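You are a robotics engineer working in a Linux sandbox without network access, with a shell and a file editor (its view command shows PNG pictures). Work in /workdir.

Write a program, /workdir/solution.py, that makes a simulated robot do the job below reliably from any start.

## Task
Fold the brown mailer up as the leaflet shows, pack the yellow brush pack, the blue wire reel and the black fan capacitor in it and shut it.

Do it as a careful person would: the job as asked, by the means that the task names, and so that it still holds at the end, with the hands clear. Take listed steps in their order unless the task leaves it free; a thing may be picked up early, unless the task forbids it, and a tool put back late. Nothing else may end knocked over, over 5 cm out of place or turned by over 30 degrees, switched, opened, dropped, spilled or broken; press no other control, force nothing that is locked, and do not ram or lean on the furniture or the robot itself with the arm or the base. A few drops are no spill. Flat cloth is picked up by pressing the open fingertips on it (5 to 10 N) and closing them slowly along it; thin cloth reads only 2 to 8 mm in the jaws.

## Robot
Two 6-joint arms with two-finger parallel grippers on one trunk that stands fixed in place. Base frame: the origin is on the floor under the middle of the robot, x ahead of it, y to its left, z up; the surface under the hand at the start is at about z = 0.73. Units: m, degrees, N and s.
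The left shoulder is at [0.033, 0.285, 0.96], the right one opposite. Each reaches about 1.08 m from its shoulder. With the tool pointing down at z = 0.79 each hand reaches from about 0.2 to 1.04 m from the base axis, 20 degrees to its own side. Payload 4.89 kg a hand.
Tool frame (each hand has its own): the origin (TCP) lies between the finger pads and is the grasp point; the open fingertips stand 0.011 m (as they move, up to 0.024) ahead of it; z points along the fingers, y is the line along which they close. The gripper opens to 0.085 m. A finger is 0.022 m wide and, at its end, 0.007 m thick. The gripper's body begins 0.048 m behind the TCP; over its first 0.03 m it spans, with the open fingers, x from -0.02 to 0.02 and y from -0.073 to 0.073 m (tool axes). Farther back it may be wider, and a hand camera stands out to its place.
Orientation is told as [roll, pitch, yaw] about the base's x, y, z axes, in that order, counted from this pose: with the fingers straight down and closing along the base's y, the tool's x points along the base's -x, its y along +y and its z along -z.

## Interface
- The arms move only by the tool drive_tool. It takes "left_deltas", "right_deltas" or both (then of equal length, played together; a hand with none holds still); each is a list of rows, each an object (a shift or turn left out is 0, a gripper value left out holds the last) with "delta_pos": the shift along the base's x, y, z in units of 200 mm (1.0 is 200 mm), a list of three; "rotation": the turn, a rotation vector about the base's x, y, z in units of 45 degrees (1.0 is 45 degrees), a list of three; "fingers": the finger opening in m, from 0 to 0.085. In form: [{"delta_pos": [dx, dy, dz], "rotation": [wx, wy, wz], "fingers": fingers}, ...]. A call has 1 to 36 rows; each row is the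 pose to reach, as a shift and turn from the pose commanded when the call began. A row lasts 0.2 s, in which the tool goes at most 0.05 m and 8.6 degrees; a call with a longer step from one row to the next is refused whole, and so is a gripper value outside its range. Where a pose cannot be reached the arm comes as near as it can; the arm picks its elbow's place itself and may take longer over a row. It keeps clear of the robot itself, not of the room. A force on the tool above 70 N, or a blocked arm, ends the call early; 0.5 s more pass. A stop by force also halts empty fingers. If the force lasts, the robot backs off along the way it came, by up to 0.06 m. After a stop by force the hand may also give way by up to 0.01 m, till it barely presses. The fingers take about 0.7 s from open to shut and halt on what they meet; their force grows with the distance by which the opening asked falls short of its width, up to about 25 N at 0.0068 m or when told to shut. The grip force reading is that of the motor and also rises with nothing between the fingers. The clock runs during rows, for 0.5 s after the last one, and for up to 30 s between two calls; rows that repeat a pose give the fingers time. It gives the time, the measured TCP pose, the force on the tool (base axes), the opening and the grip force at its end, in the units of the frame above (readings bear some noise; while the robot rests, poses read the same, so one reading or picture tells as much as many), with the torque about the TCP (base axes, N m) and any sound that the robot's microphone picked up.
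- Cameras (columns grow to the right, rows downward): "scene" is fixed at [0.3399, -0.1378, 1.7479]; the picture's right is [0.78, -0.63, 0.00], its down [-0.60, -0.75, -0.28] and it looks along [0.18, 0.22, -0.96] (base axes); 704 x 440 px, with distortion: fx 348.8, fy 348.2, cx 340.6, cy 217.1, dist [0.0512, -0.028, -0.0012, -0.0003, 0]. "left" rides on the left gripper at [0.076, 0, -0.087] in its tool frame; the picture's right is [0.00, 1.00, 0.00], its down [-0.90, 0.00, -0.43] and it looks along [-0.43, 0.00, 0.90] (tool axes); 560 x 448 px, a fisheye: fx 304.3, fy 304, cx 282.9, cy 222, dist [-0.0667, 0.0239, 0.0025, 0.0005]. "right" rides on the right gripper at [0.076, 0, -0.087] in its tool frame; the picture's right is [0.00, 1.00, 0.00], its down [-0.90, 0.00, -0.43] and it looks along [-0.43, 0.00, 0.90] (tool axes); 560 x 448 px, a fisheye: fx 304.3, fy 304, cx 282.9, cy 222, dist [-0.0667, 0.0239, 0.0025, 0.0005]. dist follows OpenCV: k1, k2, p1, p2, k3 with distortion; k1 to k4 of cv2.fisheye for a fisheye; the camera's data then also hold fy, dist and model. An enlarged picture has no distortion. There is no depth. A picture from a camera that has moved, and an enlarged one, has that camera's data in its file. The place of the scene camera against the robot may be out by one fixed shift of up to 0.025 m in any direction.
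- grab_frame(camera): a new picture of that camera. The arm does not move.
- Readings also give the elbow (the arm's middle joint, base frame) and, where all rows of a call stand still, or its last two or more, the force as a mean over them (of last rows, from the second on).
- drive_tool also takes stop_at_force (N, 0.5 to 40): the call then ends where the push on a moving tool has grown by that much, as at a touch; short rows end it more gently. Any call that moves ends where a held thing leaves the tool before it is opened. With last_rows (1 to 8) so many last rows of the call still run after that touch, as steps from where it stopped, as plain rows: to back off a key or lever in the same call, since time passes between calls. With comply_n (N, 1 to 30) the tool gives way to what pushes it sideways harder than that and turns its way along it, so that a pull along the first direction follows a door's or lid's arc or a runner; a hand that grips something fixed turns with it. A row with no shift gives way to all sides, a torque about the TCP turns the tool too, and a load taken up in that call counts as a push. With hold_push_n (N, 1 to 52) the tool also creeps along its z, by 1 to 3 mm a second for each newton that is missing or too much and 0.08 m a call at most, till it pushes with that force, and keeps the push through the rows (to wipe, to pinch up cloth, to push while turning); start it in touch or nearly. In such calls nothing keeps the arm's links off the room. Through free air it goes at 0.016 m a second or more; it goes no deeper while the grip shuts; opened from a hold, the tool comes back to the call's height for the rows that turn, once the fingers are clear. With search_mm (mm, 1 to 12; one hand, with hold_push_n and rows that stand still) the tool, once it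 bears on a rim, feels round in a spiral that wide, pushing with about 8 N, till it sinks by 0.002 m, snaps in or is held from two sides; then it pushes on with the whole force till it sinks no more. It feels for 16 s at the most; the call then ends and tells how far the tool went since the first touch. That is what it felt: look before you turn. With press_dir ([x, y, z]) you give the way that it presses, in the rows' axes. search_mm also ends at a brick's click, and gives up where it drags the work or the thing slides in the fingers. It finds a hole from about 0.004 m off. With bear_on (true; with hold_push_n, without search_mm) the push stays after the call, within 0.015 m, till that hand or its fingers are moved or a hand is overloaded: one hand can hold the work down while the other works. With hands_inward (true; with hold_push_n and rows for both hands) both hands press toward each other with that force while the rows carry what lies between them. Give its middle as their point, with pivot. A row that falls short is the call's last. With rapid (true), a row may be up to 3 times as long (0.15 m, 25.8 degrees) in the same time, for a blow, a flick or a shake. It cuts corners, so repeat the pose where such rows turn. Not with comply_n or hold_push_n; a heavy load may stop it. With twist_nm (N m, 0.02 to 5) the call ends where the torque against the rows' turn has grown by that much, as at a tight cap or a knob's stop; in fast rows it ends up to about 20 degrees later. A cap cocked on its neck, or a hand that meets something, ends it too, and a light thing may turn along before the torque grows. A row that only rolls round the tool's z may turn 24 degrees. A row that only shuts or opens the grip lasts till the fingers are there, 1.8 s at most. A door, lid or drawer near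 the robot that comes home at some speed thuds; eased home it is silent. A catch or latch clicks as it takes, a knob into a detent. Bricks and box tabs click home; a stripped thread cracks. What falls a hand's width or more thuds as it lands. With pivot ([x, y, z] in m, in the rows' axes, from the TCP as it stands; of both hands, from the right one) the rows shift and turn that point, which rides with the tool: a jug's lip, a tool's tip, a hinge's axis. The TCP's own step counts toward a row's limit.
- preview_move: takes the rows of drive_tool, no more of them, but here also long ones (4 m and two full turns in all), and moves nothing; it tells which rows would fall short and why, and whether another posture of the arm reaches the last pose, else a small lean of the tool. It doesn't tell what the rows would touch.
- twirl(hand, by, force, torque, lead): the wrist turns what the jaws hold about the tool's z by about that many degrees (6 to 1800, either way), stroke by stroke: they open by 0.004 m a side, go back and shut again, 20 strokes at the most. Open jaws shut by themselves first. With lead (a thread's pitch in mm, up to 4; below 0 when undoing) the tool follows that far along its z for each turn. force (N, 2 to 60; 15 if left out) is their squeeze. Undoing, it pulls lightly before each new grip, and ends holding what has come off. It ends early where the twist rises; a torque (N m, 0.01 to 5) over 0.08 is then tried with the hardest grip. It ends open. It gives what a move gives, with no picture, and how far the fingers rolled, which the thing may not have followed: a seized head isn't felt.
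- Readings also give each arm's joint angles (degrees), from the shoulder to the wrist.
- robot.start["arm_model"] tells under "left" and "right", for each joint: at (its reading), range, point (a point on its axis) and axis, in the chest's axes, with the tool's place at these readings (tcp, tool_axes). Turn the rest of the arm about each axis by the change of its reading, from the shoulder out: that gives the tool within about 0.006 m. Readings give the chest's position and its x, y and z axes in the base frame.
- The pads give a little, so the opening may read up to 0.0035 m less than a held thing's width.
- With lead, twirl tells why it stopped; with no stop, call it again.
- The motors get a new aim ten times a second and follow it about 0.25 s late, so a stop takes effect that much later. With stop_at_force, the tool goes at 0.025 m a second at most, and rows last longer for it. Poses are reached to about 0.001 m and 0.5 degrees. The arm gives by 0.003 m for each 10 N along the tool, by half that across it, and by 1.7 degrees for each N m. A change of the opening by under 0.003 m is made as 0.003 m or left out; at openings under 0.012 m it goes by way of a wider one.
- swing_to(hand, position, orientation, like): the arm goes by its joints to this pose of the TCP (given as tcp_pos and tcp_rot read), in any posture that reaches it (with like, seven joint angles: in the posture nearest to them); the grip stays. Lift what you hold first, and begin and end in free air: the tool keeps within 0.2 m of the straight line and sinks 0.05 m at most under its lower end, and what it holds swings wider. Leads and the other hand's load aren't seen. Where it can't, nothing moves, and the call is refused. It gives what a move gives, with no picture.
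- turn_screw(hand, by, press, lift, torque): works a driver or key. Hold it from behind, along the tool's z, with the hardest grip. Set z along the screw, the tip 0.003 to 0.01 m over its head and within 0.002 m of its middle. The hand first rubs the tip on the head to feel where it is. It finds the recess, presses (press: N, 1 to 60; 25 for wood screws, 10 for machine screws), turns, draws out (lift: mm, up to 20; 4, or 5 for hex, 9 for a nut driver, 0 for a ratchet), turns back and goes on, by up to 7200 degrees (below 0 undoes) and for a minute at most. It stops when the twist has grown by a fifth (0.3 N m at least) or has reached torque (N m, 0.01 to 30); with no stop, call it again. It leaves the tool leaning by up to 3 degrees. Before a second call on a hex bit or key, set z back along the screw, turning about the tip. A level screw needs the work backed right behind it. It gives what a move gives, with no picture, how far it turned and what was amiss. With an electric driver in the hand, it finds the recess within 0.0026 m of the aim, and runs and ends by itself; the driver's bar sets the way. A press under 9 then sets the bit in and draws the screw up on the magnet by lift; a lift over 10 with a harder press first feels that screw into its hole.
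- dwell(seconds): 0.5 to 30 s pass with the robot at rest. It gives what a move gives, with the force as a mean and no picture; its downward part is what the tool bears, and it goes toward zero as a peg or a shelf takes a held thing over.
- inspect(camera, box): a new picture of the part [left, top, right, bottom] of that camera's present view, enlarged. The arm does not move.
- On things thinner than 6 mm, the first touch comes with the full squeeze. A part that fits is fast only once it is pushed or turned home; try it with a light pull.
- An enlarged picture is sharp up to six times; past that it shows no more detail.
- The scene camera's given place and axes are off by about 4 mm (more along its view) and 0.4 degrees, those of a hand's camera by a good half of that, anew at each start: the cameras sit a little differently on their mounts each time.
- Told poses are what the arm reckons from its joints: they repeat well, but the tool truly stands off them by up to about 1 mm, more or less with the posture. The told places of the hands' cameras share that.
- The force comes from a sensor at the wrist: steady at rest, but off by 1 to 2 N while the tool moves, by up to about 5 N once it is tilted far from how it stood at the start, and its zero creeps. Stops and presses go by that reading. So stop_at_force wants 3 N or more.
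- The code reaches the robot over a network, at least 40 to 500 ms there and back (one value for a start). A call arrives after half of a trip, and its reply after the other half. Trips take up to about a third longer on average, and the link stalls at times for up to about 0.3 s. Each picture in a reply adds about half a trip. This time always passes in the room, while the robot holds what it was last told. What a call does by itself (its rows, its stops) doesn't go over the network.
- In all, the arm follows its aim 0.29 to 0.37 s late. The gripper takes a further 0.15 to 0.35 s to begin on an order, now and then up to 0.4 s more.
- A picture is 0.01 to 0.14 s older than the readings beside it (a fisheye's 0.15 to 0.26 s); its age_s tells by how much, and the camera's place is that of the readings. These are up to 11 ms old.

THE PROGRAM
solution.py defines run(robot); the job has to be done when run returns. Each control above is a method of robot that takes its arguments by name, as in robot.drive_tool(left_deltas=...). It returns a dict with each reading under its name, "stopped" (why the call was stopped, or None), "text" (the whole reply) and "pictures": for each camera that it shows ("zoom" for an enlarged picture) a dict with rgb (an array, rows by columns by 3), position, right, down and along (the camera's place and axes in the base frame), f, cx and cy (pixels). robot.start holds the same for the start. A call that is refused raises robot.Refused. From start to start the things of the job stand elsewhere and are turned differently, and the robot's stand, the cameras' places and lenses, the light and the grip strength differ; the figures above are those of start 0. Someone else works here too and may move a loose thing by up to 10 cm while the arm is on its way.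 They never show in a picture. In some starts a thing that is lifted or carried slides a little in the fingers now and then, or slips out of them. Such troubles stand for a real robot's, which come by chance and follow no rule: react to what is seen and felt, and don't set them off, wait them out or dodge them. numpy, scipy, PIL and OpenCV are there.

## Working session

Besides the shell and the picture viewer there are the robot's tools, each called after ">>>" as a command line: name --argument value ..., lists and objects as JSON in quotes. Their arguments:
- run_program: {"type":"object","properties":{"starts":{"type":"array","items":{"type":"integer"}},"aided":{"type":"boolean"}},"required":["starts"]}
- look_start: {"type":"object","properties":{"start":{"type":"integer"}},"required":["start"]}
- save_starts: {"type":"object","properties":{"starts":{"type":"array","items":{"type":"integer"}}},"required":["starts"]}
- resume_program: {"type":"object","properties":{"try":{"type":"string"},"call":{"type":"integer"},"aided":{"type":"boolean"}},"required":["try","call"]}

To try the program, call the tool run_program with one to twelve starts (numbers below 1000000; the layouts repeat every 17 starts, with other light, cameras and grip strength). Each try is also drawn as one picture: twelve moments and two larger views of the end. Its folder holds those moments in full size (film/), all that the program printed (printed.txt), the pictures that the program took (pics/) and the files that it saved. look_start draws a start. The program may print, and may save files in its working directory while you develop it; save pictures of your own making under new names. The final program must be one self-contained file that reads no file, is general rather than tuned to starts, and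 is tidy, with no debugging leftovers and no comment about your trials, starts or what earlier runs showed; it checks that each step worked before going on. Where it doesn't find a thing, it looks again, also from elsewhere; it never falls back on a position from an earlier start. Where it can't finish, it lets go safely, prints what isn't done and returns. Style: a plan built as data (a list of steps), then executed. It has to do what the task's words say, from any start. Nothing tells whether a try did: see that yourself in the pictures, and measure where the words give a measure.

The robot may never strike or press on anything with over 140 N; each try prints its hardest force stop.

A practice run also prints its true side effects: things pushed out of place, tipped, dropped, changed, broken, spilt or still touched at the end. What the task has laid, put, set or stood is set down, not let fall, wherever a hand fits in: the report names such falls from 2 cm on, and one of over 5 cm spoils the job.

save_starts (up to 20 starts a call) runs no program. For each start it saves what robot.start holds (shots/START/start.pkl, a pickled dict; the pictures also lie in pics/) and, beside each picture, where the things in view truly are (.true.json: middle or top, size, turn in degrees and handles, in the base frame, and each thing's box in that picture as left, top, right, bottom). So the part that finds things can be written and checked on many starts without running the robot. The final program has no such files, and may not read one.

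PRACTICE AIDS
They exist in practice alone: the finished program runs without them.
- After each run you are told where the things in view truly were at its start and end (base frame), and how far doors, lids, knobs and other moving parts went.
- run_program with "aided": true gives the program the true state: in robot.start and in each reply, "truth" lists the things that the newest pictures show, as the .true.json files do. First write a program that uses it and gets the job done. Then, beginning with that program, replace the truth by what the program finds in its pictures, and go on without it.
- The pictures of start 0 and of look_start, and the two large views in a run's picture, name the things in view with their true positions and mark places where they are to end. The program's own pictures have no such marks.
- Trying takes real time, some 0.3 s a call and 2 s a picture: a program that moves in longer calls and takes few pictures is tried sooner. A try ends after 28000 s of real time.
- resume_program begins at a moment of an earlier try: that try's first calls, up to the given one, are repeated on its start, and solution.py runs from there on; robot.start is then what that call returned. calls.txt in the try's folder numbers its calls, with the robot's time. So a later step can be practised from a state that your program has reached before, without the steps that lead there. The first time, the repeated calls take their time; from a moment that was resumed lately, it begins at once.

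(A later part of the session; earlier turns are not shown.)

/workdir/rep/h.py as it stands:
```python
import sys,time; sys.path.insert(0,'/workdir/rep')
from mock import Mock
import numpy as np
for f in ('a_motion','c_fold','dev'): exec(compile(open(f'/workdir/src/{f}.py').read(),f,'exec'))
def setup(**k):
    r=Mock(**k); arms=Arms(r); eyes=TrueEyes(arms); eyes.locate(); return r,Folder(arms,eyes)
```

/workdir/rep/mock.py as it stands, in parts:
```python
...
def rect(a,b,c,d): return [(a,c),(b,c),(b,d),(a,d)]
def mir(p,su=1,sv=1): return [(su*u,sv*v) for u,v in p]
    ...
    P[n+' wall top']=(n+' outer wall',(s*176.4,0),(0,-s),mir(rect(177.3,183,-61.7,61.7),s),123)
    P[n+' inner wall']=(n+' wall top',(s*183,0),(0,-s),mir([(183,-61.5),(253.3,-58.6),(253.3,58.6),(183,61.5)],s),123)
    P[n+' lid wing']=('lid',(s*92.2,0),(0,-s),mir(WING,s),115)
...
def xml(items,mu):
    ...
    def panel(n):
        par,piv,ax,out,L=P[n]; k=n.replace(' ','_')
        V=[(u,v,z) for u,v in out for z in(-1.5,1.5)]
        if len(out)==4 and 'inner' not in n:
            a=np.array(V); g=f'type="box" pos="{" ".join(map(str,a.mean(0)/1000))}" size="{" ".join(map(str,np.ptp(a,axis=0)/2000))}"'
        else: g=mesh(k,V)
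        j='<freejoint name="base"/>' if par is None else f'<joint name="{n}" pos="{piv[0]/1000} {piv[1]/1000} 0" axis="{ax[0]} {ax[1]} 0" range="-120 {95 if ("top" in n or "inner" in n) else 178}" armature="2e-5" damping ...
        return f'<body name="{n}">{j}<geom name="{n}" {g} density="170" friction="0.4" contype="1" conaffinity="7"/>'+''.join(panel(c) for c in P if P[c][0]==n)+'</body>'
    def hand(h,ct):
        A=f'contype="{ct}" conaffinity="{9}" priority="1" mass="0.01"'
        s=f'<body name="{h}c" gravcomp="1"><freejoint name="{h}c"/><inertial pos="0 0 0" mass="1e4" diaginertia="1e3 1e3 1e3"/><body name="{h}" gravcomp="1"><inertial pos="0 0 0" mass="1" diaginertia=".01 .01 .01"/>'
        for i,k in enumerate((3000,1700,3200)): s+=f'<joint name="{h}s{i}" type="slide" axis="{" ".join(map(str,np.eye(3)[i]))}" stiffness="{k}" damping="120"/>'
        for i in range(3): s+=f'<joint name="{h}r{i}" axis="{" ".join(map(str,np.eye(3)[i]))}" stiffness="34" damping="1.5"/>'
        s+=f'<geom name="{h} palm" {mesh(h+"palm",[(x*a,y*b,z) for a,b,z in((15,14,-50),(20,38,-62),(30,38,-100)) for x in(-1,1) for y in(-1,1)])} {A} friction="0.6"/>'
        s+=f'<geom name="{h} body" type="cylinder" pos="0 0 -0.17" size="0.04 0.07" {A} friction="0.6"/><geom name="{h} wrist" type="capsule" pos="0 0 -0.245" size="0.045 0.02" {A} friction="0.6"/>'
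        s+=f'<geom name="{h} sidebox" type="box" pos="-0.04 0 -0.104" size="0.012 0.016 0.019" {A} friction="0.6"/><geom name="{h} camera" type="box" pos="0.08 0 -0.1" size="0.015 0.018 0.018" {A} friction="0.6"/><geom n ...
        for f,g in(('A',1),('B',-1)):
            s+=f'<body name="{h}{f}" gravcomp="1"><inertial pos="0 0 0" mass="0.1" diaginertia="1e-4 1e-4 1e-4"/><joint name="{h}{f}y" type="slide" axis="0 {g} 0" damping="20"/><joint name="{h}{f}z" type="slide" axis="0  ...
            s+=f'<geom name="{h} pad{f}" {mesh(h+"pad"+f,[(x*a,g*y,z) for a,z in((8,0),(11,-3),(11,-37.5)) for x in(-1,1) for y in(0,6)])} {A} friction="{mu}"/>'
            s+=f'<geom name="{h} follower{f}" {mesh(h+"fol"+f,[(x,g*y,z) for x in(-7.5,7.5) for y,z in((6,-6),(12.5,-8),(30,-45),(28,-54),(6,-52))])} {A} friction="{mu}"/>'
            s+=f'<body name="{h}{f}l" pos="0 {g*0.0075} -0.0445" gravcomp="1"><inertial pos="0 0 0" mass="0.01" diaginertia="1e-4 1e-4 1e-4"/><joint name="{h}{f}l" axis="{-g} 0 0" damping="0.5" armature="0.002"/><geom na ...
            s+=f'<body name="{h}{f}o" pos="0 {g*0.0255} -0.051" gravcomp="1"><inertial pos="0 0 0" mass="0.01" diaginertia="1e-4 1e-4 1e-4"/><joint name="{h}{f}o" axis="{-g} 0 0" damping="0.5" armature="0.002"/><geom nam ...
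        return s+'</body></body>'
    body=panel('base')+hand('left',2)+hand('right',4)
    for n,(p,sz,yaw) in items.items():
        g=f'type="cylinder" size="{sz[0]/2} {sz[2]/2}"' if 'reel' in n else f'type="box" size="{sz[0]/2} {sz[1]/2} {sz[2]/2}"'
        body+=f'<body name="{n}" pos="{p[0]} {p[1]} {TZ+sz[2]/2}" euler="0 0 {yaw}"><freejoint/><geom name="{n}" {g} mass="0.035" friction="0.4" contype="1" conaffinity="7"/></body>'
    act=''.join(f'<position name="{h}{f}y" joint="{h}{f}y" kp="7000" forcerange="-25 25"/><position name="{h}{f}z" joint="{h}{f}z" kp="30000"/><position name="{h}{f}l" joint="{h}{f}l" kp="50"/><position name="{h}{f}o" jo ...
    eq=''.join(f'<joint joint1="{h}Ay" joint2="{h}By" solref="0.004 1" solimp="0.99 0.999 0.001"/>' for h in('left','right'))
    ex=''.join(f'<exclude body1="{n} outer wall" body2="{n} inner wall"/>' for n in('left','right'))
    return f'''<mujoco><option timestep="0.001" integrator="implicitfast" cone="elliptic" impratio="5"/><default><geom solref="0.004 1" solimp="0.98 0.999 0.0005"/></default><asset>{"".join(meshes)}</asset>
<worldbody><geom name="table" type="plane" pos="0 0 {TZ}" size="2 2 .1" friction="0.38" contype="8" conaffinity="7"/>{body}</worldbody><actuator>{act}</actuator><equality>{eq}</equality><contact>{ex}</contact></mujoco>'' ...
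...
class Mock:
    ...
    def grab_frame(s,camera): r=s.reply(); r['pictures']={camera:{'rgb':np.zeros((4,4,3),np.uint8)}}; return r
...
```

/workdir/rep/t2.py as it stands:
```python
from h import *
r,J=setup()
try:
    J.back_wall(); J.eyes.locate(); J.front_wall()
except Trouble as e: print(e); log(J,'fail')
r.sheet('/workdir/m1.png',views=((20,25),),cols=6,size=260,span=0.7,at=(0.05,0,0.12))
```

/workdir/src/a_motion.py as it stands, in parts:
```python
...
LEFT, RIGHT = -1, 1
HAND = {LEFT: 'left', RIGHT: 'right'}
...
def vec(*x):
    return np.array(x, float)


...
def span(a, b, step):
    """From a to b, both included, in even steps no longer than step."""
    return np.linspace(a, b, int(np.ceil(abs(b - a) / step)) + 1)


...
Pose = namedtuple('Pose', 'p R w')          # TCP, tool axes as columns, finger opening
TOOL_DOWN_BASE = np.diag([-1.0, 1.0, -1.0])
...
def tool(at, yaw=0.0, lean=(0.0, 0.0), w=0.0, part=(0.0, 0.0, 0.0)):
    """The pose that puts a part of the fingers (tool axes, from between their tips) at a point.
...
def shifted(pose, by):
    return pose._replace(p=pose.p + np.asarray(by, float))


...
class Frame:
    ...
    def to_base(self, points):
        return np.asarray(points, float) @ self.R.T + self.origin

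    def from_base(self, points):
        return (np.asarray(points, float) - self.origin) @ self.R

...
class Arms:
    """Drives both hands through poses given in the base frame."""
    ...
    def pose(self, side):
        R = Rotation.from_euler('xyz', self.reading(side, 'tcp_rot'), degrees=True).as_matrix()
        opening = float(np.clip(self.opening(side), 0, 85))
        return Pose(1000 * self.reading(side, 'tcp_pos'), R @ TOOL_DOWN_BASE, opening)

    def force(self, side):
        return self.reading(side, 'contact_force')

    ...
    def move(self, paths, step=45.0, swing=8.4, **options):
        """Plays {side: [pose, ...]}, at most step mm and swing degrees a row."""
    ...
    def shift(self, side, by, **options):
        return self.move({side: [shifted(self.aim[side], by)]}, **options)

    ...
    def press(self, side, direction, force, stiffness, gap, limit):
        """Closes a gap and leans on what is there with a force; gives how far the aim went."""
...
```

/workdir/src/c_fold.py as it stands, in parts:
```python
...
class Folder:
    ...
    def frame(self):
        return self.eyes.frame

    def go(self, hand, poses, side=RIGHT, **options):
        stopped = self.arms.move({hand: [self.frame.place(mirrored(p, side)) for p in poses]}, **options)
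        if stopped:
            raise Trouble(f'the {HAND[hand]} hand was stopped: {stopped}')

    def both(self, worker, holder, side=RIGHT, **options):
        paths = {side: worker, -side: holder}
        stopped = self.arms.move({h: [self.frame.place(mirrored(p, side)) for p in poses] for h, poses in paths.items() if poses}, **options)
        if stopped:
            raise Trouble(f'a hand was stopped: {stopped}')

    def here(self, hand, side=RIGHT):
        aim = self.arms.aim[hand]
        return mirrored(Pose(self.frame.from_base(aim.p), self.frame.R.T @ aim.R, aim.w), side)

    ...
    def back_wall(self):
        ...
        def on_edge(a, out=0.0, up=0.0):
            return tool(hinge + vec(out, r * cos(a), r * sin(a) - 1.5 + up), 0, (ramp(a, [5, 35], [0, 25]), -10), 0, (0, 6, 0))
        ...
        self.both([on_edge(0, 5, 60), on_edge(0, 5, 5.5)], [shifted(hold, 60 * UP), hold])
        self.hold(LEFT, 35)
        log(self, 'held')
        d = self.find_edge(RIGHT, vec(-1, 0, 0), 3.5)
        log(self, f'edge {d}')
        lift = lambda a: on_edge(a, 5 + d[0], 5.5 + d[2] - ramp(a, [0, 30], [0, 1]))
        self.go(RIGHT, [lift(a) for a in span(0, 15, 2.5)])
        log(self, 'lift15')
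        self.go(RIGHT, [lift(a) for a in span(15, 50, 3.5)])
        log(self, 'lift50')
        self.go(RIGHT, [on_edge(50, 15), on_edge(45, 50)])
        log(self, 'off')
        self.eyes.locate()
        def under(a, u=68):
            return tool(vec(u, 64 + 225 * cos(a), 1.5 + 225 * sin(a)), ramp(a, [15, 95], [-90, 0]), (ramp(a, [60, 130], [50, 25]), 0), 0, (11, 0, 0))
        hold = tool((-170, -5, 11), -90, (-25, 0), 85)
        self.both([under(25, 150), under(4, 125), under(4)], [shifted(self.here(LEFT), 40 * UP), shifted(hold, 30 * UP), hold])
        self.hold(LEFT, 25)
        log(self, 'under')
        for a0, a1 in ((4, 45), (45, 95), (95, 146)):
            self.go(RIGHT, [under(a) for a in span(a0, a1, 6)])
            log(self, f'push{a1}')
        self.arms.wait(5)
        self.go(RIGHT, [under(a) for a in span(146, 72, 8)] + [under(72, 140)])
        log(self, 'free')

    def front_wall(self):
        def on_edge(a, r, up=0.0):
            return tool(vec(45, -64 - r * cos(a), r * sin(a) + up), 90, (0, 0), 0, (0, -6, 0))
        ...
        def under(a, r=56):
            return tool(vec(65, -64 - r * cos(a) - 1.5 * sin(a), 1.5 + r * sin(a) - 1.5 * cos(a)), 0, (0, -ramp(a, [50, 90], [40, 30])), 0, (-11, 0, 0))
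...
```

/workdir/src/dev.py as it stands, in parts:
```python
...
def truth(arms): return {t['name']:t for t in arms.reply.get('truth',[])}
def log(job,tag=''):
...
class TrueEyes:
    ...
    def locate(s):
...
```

```bash
cd /workdir/rep && python3 - <<'E'
s=open('mock.py').read()
old=s[s.index("            s+=f'<geom name=\"{h} pad{f}\""):s.index("            s+=f'<geom name=\"{h} follower{f}\"")]
new='''            s+=f'<geom name="{h} pad{f}" type="box" pos="0 {g*0.003} -0.01875" size="0.0095 0.003 0.01875" {A} friction="{mu}"/><geom name="{h} padw{f}" type="box" pos="0 {g*0.003} -0.02" size="0.011 0.0029 0.0175" {A} friction="{mu}"/>'
'''
s=s.replace(old,new).replace('impratio="5"','impratio="30"')
s=s.replace("if len(out)==4 and 'inner' not in n:","if len(out)==4 or n=='tuck flap':").replace("mir([(183,-61.5),(253.3,-58.6),(253.3,58.6),(183,61.5)],s)","mir(rect(183,253.3,-59.5,59.5),s)")
open('mock.py','w').write(s)
E
python3 t2.py
```

```text
4 held:  | 530 0 731 -90.0 t0 L[0.  0.5 37.7] R[-0. 0. -0.]
       base / l padA 10; base / l padB 10 | gap 100
7 edge [-7.3  0.  -4.1]:  | 530 0 731 -89.9 t0 L[-0.  0.5 37.7] R[2.8 0.1 0.7]
       base / l padA 9; base / l padB 9; r padA / table 1; r padB / table 1; r padA / tuck flap 2 | gap 100
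9 lift15: B=10 lid=7 | 530 0 731 -89.9 t0 L[-0.  0.4 37.7] R[2.6 -0. -1.2]
       base / l padA 9; base / l padB 9; r padA / tuck flap 3; r padA / table 1 | gap 100
12 lift50: B=43 lid=10 tuck=1 | 530 0 731 -89.8 t0 L[-0.1 0.4 37.7] R[2.8 0.8 -0.9]
       base / l padA 9; base / l padB 9; r padA / tuck flap 3; r followerA / tuck flap 1 | gap 100
12 off: B=2 lid=-1 | 530 0 731 -89.8 t0 L[-0.1 0.4 37.7] R[0. 0. -0.]
       base / l padA 9; base / l padB 9 | gap 100
18 under: B=3 lid=-2 | 529 2 731 -87.8 t0 L[0.1 -0.2 25.3] R[0.1 0. 0.1]
       r padA / tuck flap 0; l padB / l wall top 8; l outer wall / l padA 8; r padB / tuck flap 0 | gap 100
20 push45: B=3 lid=-1 | 529 2 731 -87.8 t0 L[0.1 -0.2 25.3] R[0. 0. -0.]
       l outer wall / l padA 6; l padB / l wall top 6 | gap 1000
23 push95: B=4 lid=-1 | 529 2 731 -87.8 t0 L[0.1 -0.2 25.3] R[0. 0. -0.]
       l outer wall / l padA 6; l padB / l wall top 6 | gap 1000
25 push146: B=5 lid=-1 | 529 2 731 -87.9 t0 L[0.1 -0.2 25.4] R[0. -0. -0.]
       l outer wall / l padA 6; l padB / l wall top 6 | gap 100
34 free: B=5 lid=-1 | 529 1 731 -88.0 t0 L[0.1 -0.2 25.4] R[0. -0. -0.]
       l outer wall / l padA 6; l padB / l wall top 6 | gap 100
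40 held: B=6 lid=-1 | 530 1 731 -87.9 t0 L[0.  0.5 35.2] R[0. -0. -0.]
       base / l padA 6; base / l padB 9; l outer wall / l padA 4 | gap 53
43 edge [ 0.  10.3 -5.9]: B=6 lid=-1 | 530 1 731 -87.9 t0 L[0.  0.6 35.3] R[0.1 -7.6 1.2]
       base / l padA 5; base / l padB 9; l outer wall / l padA 4; r padA / table 1; r padB / table 1; front wall / r padB 3 | gap 55
45 lift25: F=22 B=6 lid=-1 | 530 1 731 -87.8 t0 L[0.1 1.1 35.2] R[1.1 -8.9 -0.6]
       base / l padA 5; base / l padB 9; front wall / r padB 6; l outer wall / l padA 4 | gap 52
48 lift65: F=62 B=6 lid=-1 | 530 1 731 -87.8 t0 L[0.1 1.2 35.2] R[0.7 -6.  5.8]
       base / l padA 5; base / l padB 9; front wall / r padB 6; l outer wall / l padA 4 | gap 0
51 under: F=24 B=6 lid=-1 | 530 1 731 -87.7 t0 L[0.1 1.1 35.2] R[-0. 0. -0.]
       base / l padA 5; base / l padB 9; l outer wall / l padA 4 | gap 67
55 over: F=139 B=6 lid=-1 lfe=-7 rfe=-7 | 530 1 731 -87.7 t0 L[0.1 1.1 35.2] R[0.1 -4.9 9.1]
       base / l padA 9; base / l padB 9; l outer wall / l padA 4; front wall / r padwB 3; front wall / r padwA 2; front wall / r padA 3; front wall / r padB 3; l front ear / l outer wall 11; r front ear / r outer wall 11; base / l front ear 51; base / r front ear 51 | gap 43
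62 free: F=83 B=6 lid=-1 | 530 1 731 -87.7 t0 L[0.1 1. 35.2] R[-0. 0. -0.]
       base / l front ear 50; base / r front ear 50; base / l padA 9; base / l padB 9; front wall / r padA 3; front wall / r padB 3; l front ear / l outer wall 5; r front ear / r outer wall 5 | gap 43
```

```bash
cd /workdir && python3 - <<'E'
s=open('src/c_fold.py').read()
s=s.replace("""span(15, 50, 3.5)])
        log(self, 'lift50')
        self.go(RIGHT, [on_edge(50, 15), on_edge(45, 50)])""","""span(15, 85, 5)])
        log(self, 'lift85')
        self.go(RIGHT, [lift(a) for a in span(85, 36, 6)])
        log(self, 'back')
        self.go(RIGHT, [on_edge(36, 15), on_edge(36, 50)])""")
s=s.replace("[under(25, 150), under(4, 125), under(4)]","[under(30, 150), under(15, 125), under(15)]").replace("((4, 45),","((15, 45),")
open('src/c_fold.py','w').write(s)
E
cd rep; python3 t2.py | head -22
```

```text
4 held:  | 530 0 731 -90.0 t0 L[0.  0.5 37.7] R[-0. 0. -0.]
       base / l padA 10; base / l padB 10 | gap 100
7 edge [-7.3  0.  -4.1]:  | 530 0 731 -89.9 t0 L[-0.  0.5 37.7] R[2.8 0.1 0.7]
       base / l padA 9; base / l padB 9; r padA / table 1; r padB / table 1; r padA / tuck flap 2 | gap 100
9 lift15: B=10 lid=7 | 530 0 731 -89.9 t0 L[-0.  0.4 37.7] R[2.6 -0. -1.2]
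       base / l padA 9; base / l padB 9; r padA / tuck flap 3; r padA / table 1 | gap 100
12 lift85: B=77 lid=9 tuck=1 | 530 0 731 -89.8 t0 L[-0.1 0.4 37.7] R[2.9 1.1 1.3]
       base / l padA 9; base / l padB 9; r padA / tuck flap 3; r followerA / tuck flap 1 | gap 85
15 back: B=34 | 530 0 731 -89.8 t0 L[-0.2 0.4 37.7] R[1.5 -0.7 -0.7]
       base / l padA 9; base / l padB 9; r padA / tuck flap 3 | gap 84
16 off: B=30 | 530 0 731 -89.8 t0 L[-0.1 0.4 37.7] R[0. 0. -0.]
       base / l padA 9; base / l padB 9 | gap 100
21 under: B=27 lid=-1 | 530 0 731 -89.8 t0 L[0.1 -0. 25.3] R[-0. -0. -0.]
       l padA / l wall top 8; l padB / l wall top 8 | gap 100
23 push45: B=46 lid=3 | 531 0 732 -89.9 t0 L[0.1 -0. 25.3] R[0.1 0.2 -0.4]
       l padA / l wall top 6; l padB / l wall top 6; r padwB / tuck flap 1 | gap 1000
26 push95: B=91 lid=7 tuck=1 lfe=1 lo=1 | 530 0 733 -89.9 t1 L[0.1 -0.1 25.3] R[0.1 0.9 -0.4]
       r padwB / tuck flap 2; l padA / l wall top 6; l padB / l wall top 6; r linkA / tuck flap 1 | gap 1000
28 push146: B=137 lid=14 tuck=2 lbe=-4 rbe=-4 | 530 0 731 -90.0 t0 L[0.1 -0.1 25.3] R[-0.  1.5 0.9]
       r padwB / tuck flap 3; l padA / l wall top 6; l padB / l wall top 6; r linkA / tuck flap 1; r padB / tuck flap 2; base / l back ear 23; base / r back ear 23; l back ear / l outer wall 9; r back ear / r outer wall 9 | gap 100
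37 free: B=79 | 530 1 731 -90.3 t0 L[0.1 -0.1 25.3] R[0. -0. -0.]
       base / l back ear 22; base / r back ear 22; r padB / tuck flap 2; l back ear / l outer wall 6; r back ear / r outer wall 6; l padA / l wall top 6; l padB / l wall top 6; r padwB / tuck flap 0 | gap 100
```

```bash
cd /workdir && cat > mk.sh <<'E'
#!/bin/bash
cd /workdir; cat src/a_motion.py src/c_fold.py src/dev.py "$@" > solution.py
E
cat >> src/dev.py <<'E'
def snapshot(job,name,cam='scene',half=130):
    from PIL import Image
    r=job.arms.robot
    if hasattr(r,'report'): return
    if cam=='scene':
        p=r.start['pictures']['scene'] if 'scene' in r.start.get('pictures',{}) else r.grab_frame(camera='scene')['pictures']['scene']
        d=job.frame.to_base(vec(0,0,60))/1000-p['position']; x,y=p['f']*np.array([d@p['right'],d@p['down']])/(d@p['along'])+[p['cx'],p['cy']]
        im=r.inspect(camera='scene',box=[int(x-half),int(y-half*.625),int(x+half),int(y+half*.625)])['pictures']['zoom']['rgb']
    else: im=r.grab_frame(camera=cam)['pictures'][cam]['rgb']
    Image.fromarray(im).save(name+'.png')
def begin(robot):
    arms=Arms(robot); eyes=TrueEyes(arms)
    arms.move({LEFT:[Pose(vec(450,450,1000),TOOL_DOWN_BASE,85)],RIGHT:[Pose(vec(450,-400,1000),TOOL_DOWN_BASE,0)]})
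    arms.reply={**arms.reply,**robot.grab_frame(camera='scene')}
    eyes.locate(); return Folder(arms,eyes)
def resume(robot,shut={}):
    """after a resume: the aim is the pose plus what the force bends"""
    arms=Arms(robot); eyes=TrueEyes(arms); eyes.locate()
    for h in HAND:
        a=arms.aim[h]; F=arms.force(h)
        if np.linalg.norm(F)>5: a=shifted(a,-F/3.2*vec(0.5,0.5,1))
        arms.aim[h]=a._replace(w=0 if a.w<2 else 85 if a.w>83 else a.w)
    return Folder(arms,eyes)
E
cat > ex/e5.py <<'E'
def run(robot):
    J=begin(robot)
    try:
        J.back_wall(); J.eyes.locate(); J.front_wall()
    except Trouble as e: print(e); log(J,'fail')
E
./mk.sh ex/e5.py
```

```text
(no output)
```

>>> run_program --starts '[4]' --aided true

```text
start 4: the program crashed; ended at 8 s after 5 calls; force stops 0; side effects: spares box is still touched; picture: runs/016_start4/film.png
truly, at the start (base frame, m): brown mailer middle [0.53, 0.081, 0.731], turned -90.0 degrees; yellow brush pack middle [0.509, -0.268, 0.738], turned -179.0 degrees; brown mailer inside top [0.534, 0.081, 0.733], turned -90.0 degrees; blue wire reel middle [0.604, -0.215, 0.738], turned -136.0 degrees; black fan capacitor middle [0.59, 0.395, 0.738], turned 106.0 degrees; brown mailer right inner wall middle [0.531, -0.138, 0.731], turned to 0.0 degrees (shut 90.0, open 0.0); brown mailer right back ear middle [0.63, -0.047, 0.731], turned to 0.0 degrees (shut 90.0, open 0.0); brown mailer right wall top middle [0.531, -0.099, 0.731], turned to 0.0 degrees (shut 90.0, open 0.0); brown mailer right lid wing middle [0.73, -0.037, 0.731], turned to 0.0 degrees (shut 90.0, open 0.0); brown mailer right outer wall middle [0.531, -0.059, 0.731], turned to 0.0 degrees (shut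 90.0, open 0.0); brown mailer left outer wall middle [0.529, 0.221, 0.731], turned to 0.0 degrees (shut 90.0, open 0.0); brown mailer left wall top middle [0.529, 0.261, 0.731], turned to 0.0 degrees (shut 90.0, open 0.0); brown mailer left front ear middle [0.43, 0.21, 0.731], turned to -0.0 degrees (shut 90.0, open 0.0); brown mailer left inner wall middle [0.529, 0.3, 0.731], turned to 0.0 degrees (shut 90.0, open 0.0); brown mailer left back ear middle [0.628, 0.211, 0.731], turned to 0.0 degrees (shut 90.0, open 0.0); brown mailer front wall middle [0.429, 0.081, 0.731], turned to 0.0 degrees (shut 90.0, open 0.0)
truly, at the end (base frame, m): brown mailer middle [0.53, 0.081, 0.731], turned -90.0 degrees; yellow brush pack middle [0.509, -0.268, 0.738], turned -179.0 degrees; brown mailer inside top [0.534, 0.081, 0.733], turned -90.0 degrees; blue wire reel middle [0.604, -0.215, 0.738], turned -136.0 degrees; black fan capacitor middle [0.59, 0.395, 0.738], turned 106.0 degrees; brown mailer back wall middle [0.63, 0.082, 0.731], turned to 0.0 degrees (shut 90.0, open 0.0); brown mailer right lid wing middle [0.73, -0.037, 0.732], turned to -0.0 degrees (shut 90.0, open 0.0); brown mailer tuck flap middle [0.825, 0.083, 0.732], turned to -0.0 degrees (shut 90.0, open 0.0); brown mailer left outer wall middle [0.529, 0.221, 0.731], turned to 0.0 degrees (shut 90.0, open 0.0); brown mailer left back ear middle [0.628, 0.211, 0.731], turned to 0.0 degrees (shut 90.0, open 0.0); brown mailer lid middle [0.729, 0.082, 0.732], turned to -0.0 degrees (shut 90.0, open 0.0); brown mailer front wall middle [0.43, 0.081, 0.731], turned to 0.0 degrees (shut 90.0, open 0.0); brown mailer left wall top middle [0.529, 0.261, 0.732], turned to -0.0 degrees (shut 90.0, open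 0.0); brown mailer left front ear middle [0.43, 0.21, 0.731], turned to 0.0 degrees (shut 90.0, open 0.0); brown mailer right back ear middle [0.63, -0.047, 0.732], turned to 0.0 degrees (shut 90.0, open 0.0); brown mailer right outer wall middle [0.531, -0.059, 0.731], turned to 0.0 degrees (shut 90.0, open 0.0)
truly, parts that move: brown mailer right inner wall turns from 90 (shut) to 0 (open) degrees: 0 at the start, 0 to 0 on the way, 0 at the end; brown mailer right back ear turns from 90 (shut) to 0 (open) degrees: 0 at the start, 0 to 0 on the way, 0 at the end; brown mailer right wall top turns from 90 (shut) to 0 (open) degrees: 0 at the start, 0 to 0 on the way, 0 at the end; brown mailer right lid wing turns from 90 (shut) to 0 (open) degrees: 0 at the start, 0 to 0 on the way, -0 at the end; brown mailer right outer wall turns from 90 (shut) to 0 (open) degrees: 0 at the start, 0 to 0 on the way, 0 at the end; brown mailer left outer wall turns from 90 (shut) to 0 (open) degrees: 0 at the start, 0 to 0 on the way, 0 at the end; brown mailer left wall top turns from 90 (shut) to 0 (open) degrees: 0 at the start, 0 to 0 on the way, -0 at the end; brown mailer left front ear turns from 90 (shut) to 0 (open) degrees: -0 at the start, -0 to -0 on the way, 0 at the end
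8 held:  | 530 81 731 -90.0 t0 L[-4.9 -6.5 30.4] R[-0.1 -0.4 0.2]
Traceback (most recent call last):
  File "solution.py", line 328, in run
    J.back_wall(); J.eyes.locate(); J.front_wall()
    ~~~~~~~~~~~^^
  File "solution.py", line 226, in back_wall
    log(self, 'held')
    ~~~^^^^^^^^^^^^^^
  File "solution.py", line 290, in log
    if hasattr(arms.robot,'report'): print('      ',arms.robot.report()); arms.robot.snap()
                                                    ~~~~~~~~~~~~~~~~~^^
Refused: no such method
```

```bash
cd /workdir && sed -i "s/hasattr(arms.robot,'report')/type(arms.robot).__name__=='Mock'/; s/hasattr(r,'report')/type(r).__name__=='Mock'/" src/dev.py && ./mk.sh ex/e5.py
```

```text
(no output)
```

>>> run_program --starts '[4]' --aided true

```text
start 4: the program ran to its end; ended at 88 s after 35 calls; force stops 0; side effects: spares box is still touched; picture: runs/017_start4/film.png
truly, at the start (base frame, m): brown mailer middle [0.53, 0.081, 0.731], turned -90.0 degrees; yellow brush pack middle [0.509, -0.268, 0.738], turned -179.0 degrees; brown mailer inside top [0.534, 0.081, 0.733], turned -90.0 degrees; blue wire reel middle [0.604, -0.215, 0.738], turned -136.0 degrees; black fan capacitor middle [0.59, 0.395, 0.738], turned 106.0 degrees; brown mailer right inner wall middle [0.531, -0.138, 0.731], turned to 0.0 degrees (shut 90.0, open 0.0); brown mailer right back ear middle [0.63, -0.047, 0.731], turned to 0.0 degrees (shut 90.0, open 0.0); brown mailer right wall top middle [0.531, -0.099, 0.731], turned to 0.0 degrees (shut 90.0, open 0.0); brown mailer right lid wing middle [0.73, -0.037, 0.731], turned to 0.0 degrees (shut 90.0, open 0.0); brown mailer right outer wall middle [0.531, -0.059,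 0.731], turned to 0.0 degrees (shut 90.0, open 0.0); brown mailer left outer wall middle [0.529, 0.221, 0.731], turned to 0.0 degrees (shut 90.0, open 0.0); brown mailer left wall top middle [0.529, 0.261, 0.731], turned to 0.0 degrees (shut 90.0, open 0.0); brown mailer left front ear middle [0.43, 0.21, 0.731], turned to -0.0 degrees (shut 90.0, open 0.0); brown mailer left inner wall middle [0.529, 0.3, 0.731], turned to 0.0 degrees (shut 90.0, open 0.0); brown mailer left back ear middle [0.628, 0.211, 0.731], turned to 0.0 degrees (shut 90.0, open 0.0); brown mailer front wall middle [0.429, 0.081, 0.731], turned to 0.0 degrees (shut 90.0, open 0.0)
truly, at the end (base frame, m): brown mailer middle [0.532, 0.081, 0.731], turned -89.0 degrees; yellow brush pack middle [0.509, -0.268, 0.738], turned -179.0 degrees; brown mailer inside top [0.536, 0.081, 0.733], turned -89.0 degrees; blue wire reel middle [0.604, -0.215, 0.738], turned -136.0 degrees; black fan capacitor middle [0.59, 0.395, 0.738], turned 106.0 degrees; brown mailer left outer wall middle [0.531, 0.221, 0.732], turned to 0.0 degrees (shut 90.0, open 0.0); brown mailer back wall middle [0.633, 0.083, 0.732], turned to 0.2 degrees (shut 90.0, open 0.0); brown mailer left back ear middle [0.63, 0.211, 0.732], turned to 0.0 degrees (shut 90.0, open 0.0); brown mailer right front ear middle [0.435, -0.049, 0.732], turned to 0.0 degrees (shut 90.0, open 0.0); brown mailer front wall middle [0.432, 0.08, 0.732], turned to 0.2 degrees (shut 90.0, open 0.0); brown mailer left wall top middle [0.53, 0.261, 0.732], turned to 0.0 degrees (shut 90.0, open 0.0); brown mailer left front ear middle [0.431, 0.209, 0.732], turned to 0.0 degrees (shut 90.0, open 0.0); brown mailer left inner wall middle [0.529, 0.3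, 0.732], turned to 0.1 degrees (shut 90.0, open 0.0); brown mailer right outer wall middle [0.534, -0.059, 0.732], turned to 0.0 degrees (shut 90.0, open 0.0); brown mailer lid middle [0.732, 0.084, 0.732], turned to -0.2 degrees (shut 90.0, open 0.0); brown mailer left lid wing middle [0.731, 0.203, 0.732], turned to -0.0 degrees (shut 90.0, open 0.0)
truly, parts that move: brown mailer right inner wall turns from 90 (shut) to 0 (open) degrees: 0 at the start, 0 to 0 on the way, 0 at the end; brown mailer right back ear turns from 90 (shut) to 0 (open) degrees: 0 at the start, 0 to 0 on the way, 0 at the end; brown mailer right wall top turns from 90 (shut) to 0 (open) degrees: 0 at the start, 0 to 0 on the way, -0 at the end; brown mailer right lid wing turns from 90 (shut) to 0 (open) degrees: 0 at the start, 0 to 0 on the way, 0 at the end; brown mailer right outer wall turns from 90 (shut) to 0 (open) degrees: 0 at the start, 0 to 0 on the way, 0 at the end; brown mailer left outer wall turns from 90 (shut) to 0 (open) degrees: 0 at the start, -0.1 to 0 on the way, 0 at the end; brown mailer left wall top turns from 90 (shut) to 0 (open) degrees: 0 at the start, 0 to 0.1 on the way, 0 at the end; brown mailer left front ear turns from 90 (shut) to 0 (open) degrees: -0 at the start, -0 to -0 on the way, 0 at the end
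8 held:  | 530 81 731 -90.0 t0 L[-4.8 -6.5 31. ] R[-0.4 -0.4 0.2]
14 edge [-8.1  0.  -4.1]:  | 530 81 731 -90.0 t0 L[-4.4 -6. 30.2] R[2.4 1.1 0.6]
16 lift15: B=1 lid=-1 | 530 81 731 -90.0 t0 L[-4.7 -5.3 30.6] R[-0.3 -0.4 -0.2]
20 lift85: B=1 lid=-1 | 530 81 731 -90.0 t0 L[-4.4 -4.8 30.1] R[-0.3 0.2 0.3]
23 back: B=1 lid=-1 | 530 81 731 -90.0 t0 L[-3.5 -5. 30. ] R[0.1 -0.3 0.4]
24 off: B=1 lid=-1 | 530 81 731 -90.0 t0 L[-4.1 -4.8 29.9] R[-0.3 0.1 0.4]
30 under: lid=-1 | 530 81 732 -90.0 t0 L[4.1 -5.5 28.9] R[-0.5 0.1 0.8]
33 push45: lid=-1 | 530 81 732 -90.0 t0 L[4.1 -5.1 28.2] R[-0.6 0.1 0.1]
36 push95:  | 530 81 732 -90.0 t0 L[4.2 -4.9 28.5] R[-0.4 -0.1 0.4]
39 push146:  | 530 81 732 -90.0 t0 L[4.2 -4.6 28.4] R[-0.1 0.4 0.5]
49 free:  | 530 81 732 -90.0 t0 L[2.7 -3.8 27.5] R[0. 0.1 0.2]
58 held: lid=-1 | 531 81 731 -90.0 t0 L[-3.5 -7. 32.1] R[-0.2 -0.3 0.3]
66 edge [-0.  11.9 -6.3]:  | 531 81 731 -89.0 t0 L[-2.8 -4.6 31.5] R[2.8 -9.8 4.7]
69 lift25:  | 532 81 731 -89.0 t0 L[-2.7 -2.8 30.7] R[0.1 -0.4 0.1]
72 lift65:  | 532 81 731 -89.0 t0 L[-2.4 -2.8 31.2] R[-0.2 -0.5 0.1]
76 under:  | 532 81 731 -89.0 t0 L[-2. -3.1 30.9] R[0.1 -1.7 -1.2]
79 over:  | 532 81 731 -89.0 t0 L[-1.7 -2.5 30.6] R[-0. -1.6 -0.9]
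88 free:  | 532 81 731 -89.0 t0 L[-2.6 -1.6 30.1] R[0.2 -1.2 -1.6]
```

```bash
cd /workdir && cat > ex/e6.py <<'E'
def run(robot):
    J=begin(robot); A=J.arms
    hold = tool((-55, 15, 9), 0, (0, 0), 85)
    J.both([tool((45,-150,100),90)],[shifted(hold,60*UP),hold]); J.hold(LEFT,35); log(J,'held')
    def F(): return J.frame.R.T@A.force(RIGHT)
    def ang(): return truth(A)['brown mailer front wall']['now']
    for name,yaw,lean,w,force in (('back',90,0,0,8),('back-90',-90,0,0,8),('inner',90,4,85,8),('back lean5',90,5,0,8),('inner lean10',90,10,85,8),('back in',90,-4,0,8)):
        J.eyes.locate(); s=np.sign(yaw)
        part=(0,-6*s,0) if w==0 else (0,w/2*s,0)
        def P(a,r,up,u=45): return tool(vec(u,-64-r*cos(a),r*sin(a)+up),yaw,(0,-lean),w,part)
        J.go(RIGHT,[shifted(J.here(RIGHT),25*UP),P(0,78,25),P(0,78,5.5),P(0,78,5.5)])
        z=A.press(RIGHT,-UP,3,3.2,4,10); F0=F(); tip=J.frame.from_base(A.pose(RIGHT).p)-P(0,78,0).p
        A.shift(RIGHT,0.8*UP); F0=F()
        g=A.press(RIGHT,J.frame.R@vec(0,1,0),force,1.8,5,18); print(name,'table at',tip,'z',round(z,1),'g',round(g,1),F0,F(),'v',J.frame.from_base(A.pose(RIGHT).p)-P(0,73.1,0).p)
        up=5.5-z+0.8; r=78-g
        J.go(RIGHT,[P(0,r,up,u=49)]*2); f1=F(); J.go(RIGHT,[P(0,r,up,u=53)]*2); print('   slide',f1,F())
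        J.go(RIGHT,[P(0,76,up,u=45),P(0,r,up)])
        out=[]
        for a in (1.5,3,5,8,11,15):
            J.go(RIGHT,[P(a,r,up)]*2); out.append(f'{a}:{ang():.1f} {F()[1:]}')
        print('  ',' '.join(out))
        J.go(RIGHT,[P(15,80,up),P(0,85,5),P(0,85,20),P(0,60,20),P(0,60,3.3+lean/10),P(0,60,20)],step=20)
E
./mk.sh ex/e6.py
```

```text
(no output)
```

>>> run_program --starts '[4]' --aided true

```text
start 4: the program crashed; ended at 70 s after 46 calls; force stops 0; side effects: spares box is still touched; picture: runs/018_start4/film.png
truly, at the start (base frame, m): brown mailer middle [0.53, 0.081, 0.731], turned -90.0 degrees; yellow brush pack middle [0.509, -0.268, 0.738], turned -179.0 degrees; brown mailer inside top [0.534, 0.081, 0.733], turned -90.0 degrees; blue wire reel middle [0.604, -0.215, 0.738], turned -136.0 degrees; black fan capacitor middle [0.59, 0.395, 0.738], turned 106.0 degrees; brown mailer right inner wall middle [0.531, -0.138, 0.731], turned to 0.0 degrees (shut 90.0, open 0.0); brown mailer right back ear middle [0.63, -0.047, 0.731], turned to 0.0 degrees (shut 90.0, open 0.0); brown mailer right wall top middle [0.531, -0.099, 0.731], turned to 0.0 degrees (shut 90.0, open 0.0); brown mailer right lid wing middle [0.73, -0.037, 0.731], turned to 0.0 degrees (shut 90.0, open 0.0); brown mailer right outer wall middle [0.531, -0.059, 0.731], turned to 0.0 degrees (shut 90.0, open 0.0); brown mailer left outer wall middle [0.529, 0.221, 0.731], turned to 0.0 degrees (shut 90.0, open 0.0); brown mailer left wall top middle [0.529, 0.261, 0.731], turned to 0.0 degrees (shut 90.0, open 0.0); brown mailer left front ear middle [0.43, 0.21, 0.731], turned to -0.0 degrees (shut 90.0, open 0.0); brown mailer left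 inner wall middle [0.529, 0.3, 0.731], turned to 0.0 degrees (shut 90.0, open 0.0); brown mailer left back ear middle [0.628, 0.211, 0.731], turned to 0.0 degrees (shut 90.0, open 0.0); brown mailer front wall middle [0.429, 0.081, 0.731], turned to 0.0 degrees (shut 90.0, open 0.0)
truly, at the end (base frame, m): brown mailer middle [0.533, 0.08, 0.731], turned -88.0 degrees; yellow brush pack middle [0.509, -0.268, 0.738], turned -179.0 degrees; brown mailer inside top [0.537, 0.08, 0.733], turned -88.0 degrees; blue wire reel middle [0.604, -0.215, 0.738], turned -136.0 degrees; black fan capacitor middle [0.59, 0.395, 0.738], turned 106.0 degrees; brown mailer front wall middle [0.433, 0.078, 0.731], turned to 0.0 degrees (shut 90.0, open 0.0); brown mailer left outer wall middle [0.53, 0.22, 0.731], turned to 0.0 degrees (shut 90.0, open 0.0); brown mailer right front ear middle [0.438, -0.051, 0.732], turned to 0.0 degrees (shut 90.0, open 0.0); brown mailer back wall middle [0.634, 0.083, 0.731], turned to 0.0 degrees (shut 90.0, open 0.0); brown mailer left back ear middle [0.629, 0.212, 0.732], turned to 0.0 degrees (shut 90.0, open 0.0); brown mailer left wall top middle [0.529, 0.26, 0.732], turned to -0.0 degrees (shut 90.0, open 0.0); brown mailer left front ear middle [0.431, 0.206, 0.732], turned to 0.0 degrees (shut 90.0, open 0.0); brown mailer right outer wall middle [0.537, -0.06, 0.732], turned to 0.0 degrees (shut 90.0, open 0.0); brown mailer left inner wall middle [0.527, 0.299, 0.732], turned to -0.0 degrees (shut 90.0, open 0.0); brown mailer right wall top middle [0.538, -0.099, 0.732], turned to -0.0 degrees (shut 90.0, open 0.0); brown mailer lid middle [0.733, 0.086, 0.732], turned to -0.0 degrees (shut 90.0, open 0.0)
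truly, parts that move: brown mailer right inner wall turns from 90 (shut) to 0 (open) degrees: 0 at the start, 0 to 0 on the way, 0 at the end; brown mailer right back ear turns from 90 (shut) to 0 (open) degrees: 0 at the start, 0 to 0 on the way, 0 at the end; brown mailer right wall top turns from 90 (shut) to 0 (open) degrees: 0 at the start, 0 to 0 on the way, -0 at the end; brown mailer right lid wing turns from 90 (shut) to 0 (open) degrees: 0 at the start, 0 to 0 on the way, 0 at the end; brown mailer right outer wall turns from 90 (shut) to 0 (open) degrees: 0 at the start, 0 to 0 on the way, 0 at the end; brown mailer left outer wall turns from 90 (shut) to 0 (open) degrees: 0 at the start, 0 to 0 on the way, 0 at the end; brown mailer left wall top turns from 90 (shut) to 0 (open) degrees: 0 at the start, 0 to 0 on the way, -0 at the end; brown mailer left front ear turns from 90 (shut) to 0 (open) degrees: -0 at the start, -0 to -0 on the way, 0 at the end
9 held:  | 530 81 731 -90.0 t0 L[-3.4 -7.6 33.1] R[-0.3 -0.1 0.2]
back table at [-0.3 -0.8 -0.3] z 6.2 g 10.8 [ 0.5 -1.5  3.2] [  1.8 -10.2   5.4] v [ 0.2  2.1 -0.1]
   slide [-5.  -5.9  3. ] [-4.4 -4.7  2.2]
   1.5:0.6 [-5.3 -0.3] 3:1.9 [-5.6  0. ] 5:3.9 [-5.3 -0.9] 8:6.5 [-4.7 -1.6] 11:8.4 [-5.2 -1.9] 15:0.0 [-0.3 -0.2]
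back-90 table at [-0.   0.4  0. ] z 6.0 g 8.7 [-0.2  0.1 -0.2] [-0.5 -8.9  1.7] v [-0.4  1.5  0. ]
   slide [-3.7 -5.3  0.6] [-4.  -5.7 -0.1]
   1.5:0.7 [-5.8 -0.9] 3:2.2 [-5.6 -1. ] 5:4.3 [-5.1 -1.4] 8:6.8 [-5.6 -1.3] 11:9.1 [-6.3 -1.6] 15:0.0 [-0.1  0.2]
Traceback (most recent call last):
  File "solution.py", line 336, in run
    z=A.press(RIGHT,-UP,3,3.2,4,10); F0=F(); tip=J.frame.from_base(A.pose(RIGHT).p)-P(0,78,0).p
  File "solution.py", line 179, in press
    raise Trouble(f'the {HAND[side]} hand met {felt:.1f} N where it should meet {force:.1f} N')
<run_path>.Trouble: the right hand met -0.1 N where it should meet 3.0 N
```

```bash
cd /workdir && cat runs/018_start4/printed.txt
```

```text
9 held:  | 530 81 731 -90.0 t0 L[-3.4 -7.6 33.1] R[-0.3 -0.1 0.2]
back table at [-0.3 -0.8 -0.3] z 6.2 g 10.8 [ 0.5 -1.5  3.2] [  1.8 -10.2   5.4] v [ 0.2  2.1 -0.1]
   slide [-5.  -5.9  3. ] [-4.4 -4.7  2.2]
   1.5:0.6 [-5.3 -0.3] 3:1.9 [-5.6  0. ] 5:3.9 [-5.3 -0.9] 8:6.5 [-4.7 -1.6] 11:8.4 [-5.2 -1.9] 15:0.0 [-0.3 -0.2]
back-90 table at [-0.   0.4  0. ] z 6.0 g 8.7 [-0.2  0.1 -0.2] [-0.5 -8.9  1.7] v [-0.4  1.5  0. ]
   slide [-3.7 -5.3  0.6] [-4.  -5.7 -0.1]
   1.5:0.7 [-5.8 -0.9] 3:2.2 [-5.6 -1. ] 5:4.3 [-5.1 -1.4] 8:6.8 [-5.6 -1.3] 11:9.1 [-6.3 -1.6] 15:0.0 [-0.1  0.2]
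Traceback (most recent call last):
  File "solution.py", line 336, in run
    z=A.press(RIGHT,-UP,3,3.2,4,10); F0=F(); tip=J.frame.from_base(A.pose(RIGHT).p)-P(0,78,0).p
  File "solution.py", line 179, in press
    raise Trouble(f'the {HAND[side]} hand met {felt:.1f} N where it should meet {force:.1f} N')
<run_path>.Trouble: the right hand met -0.1 N where it should meet 3.0 N
```

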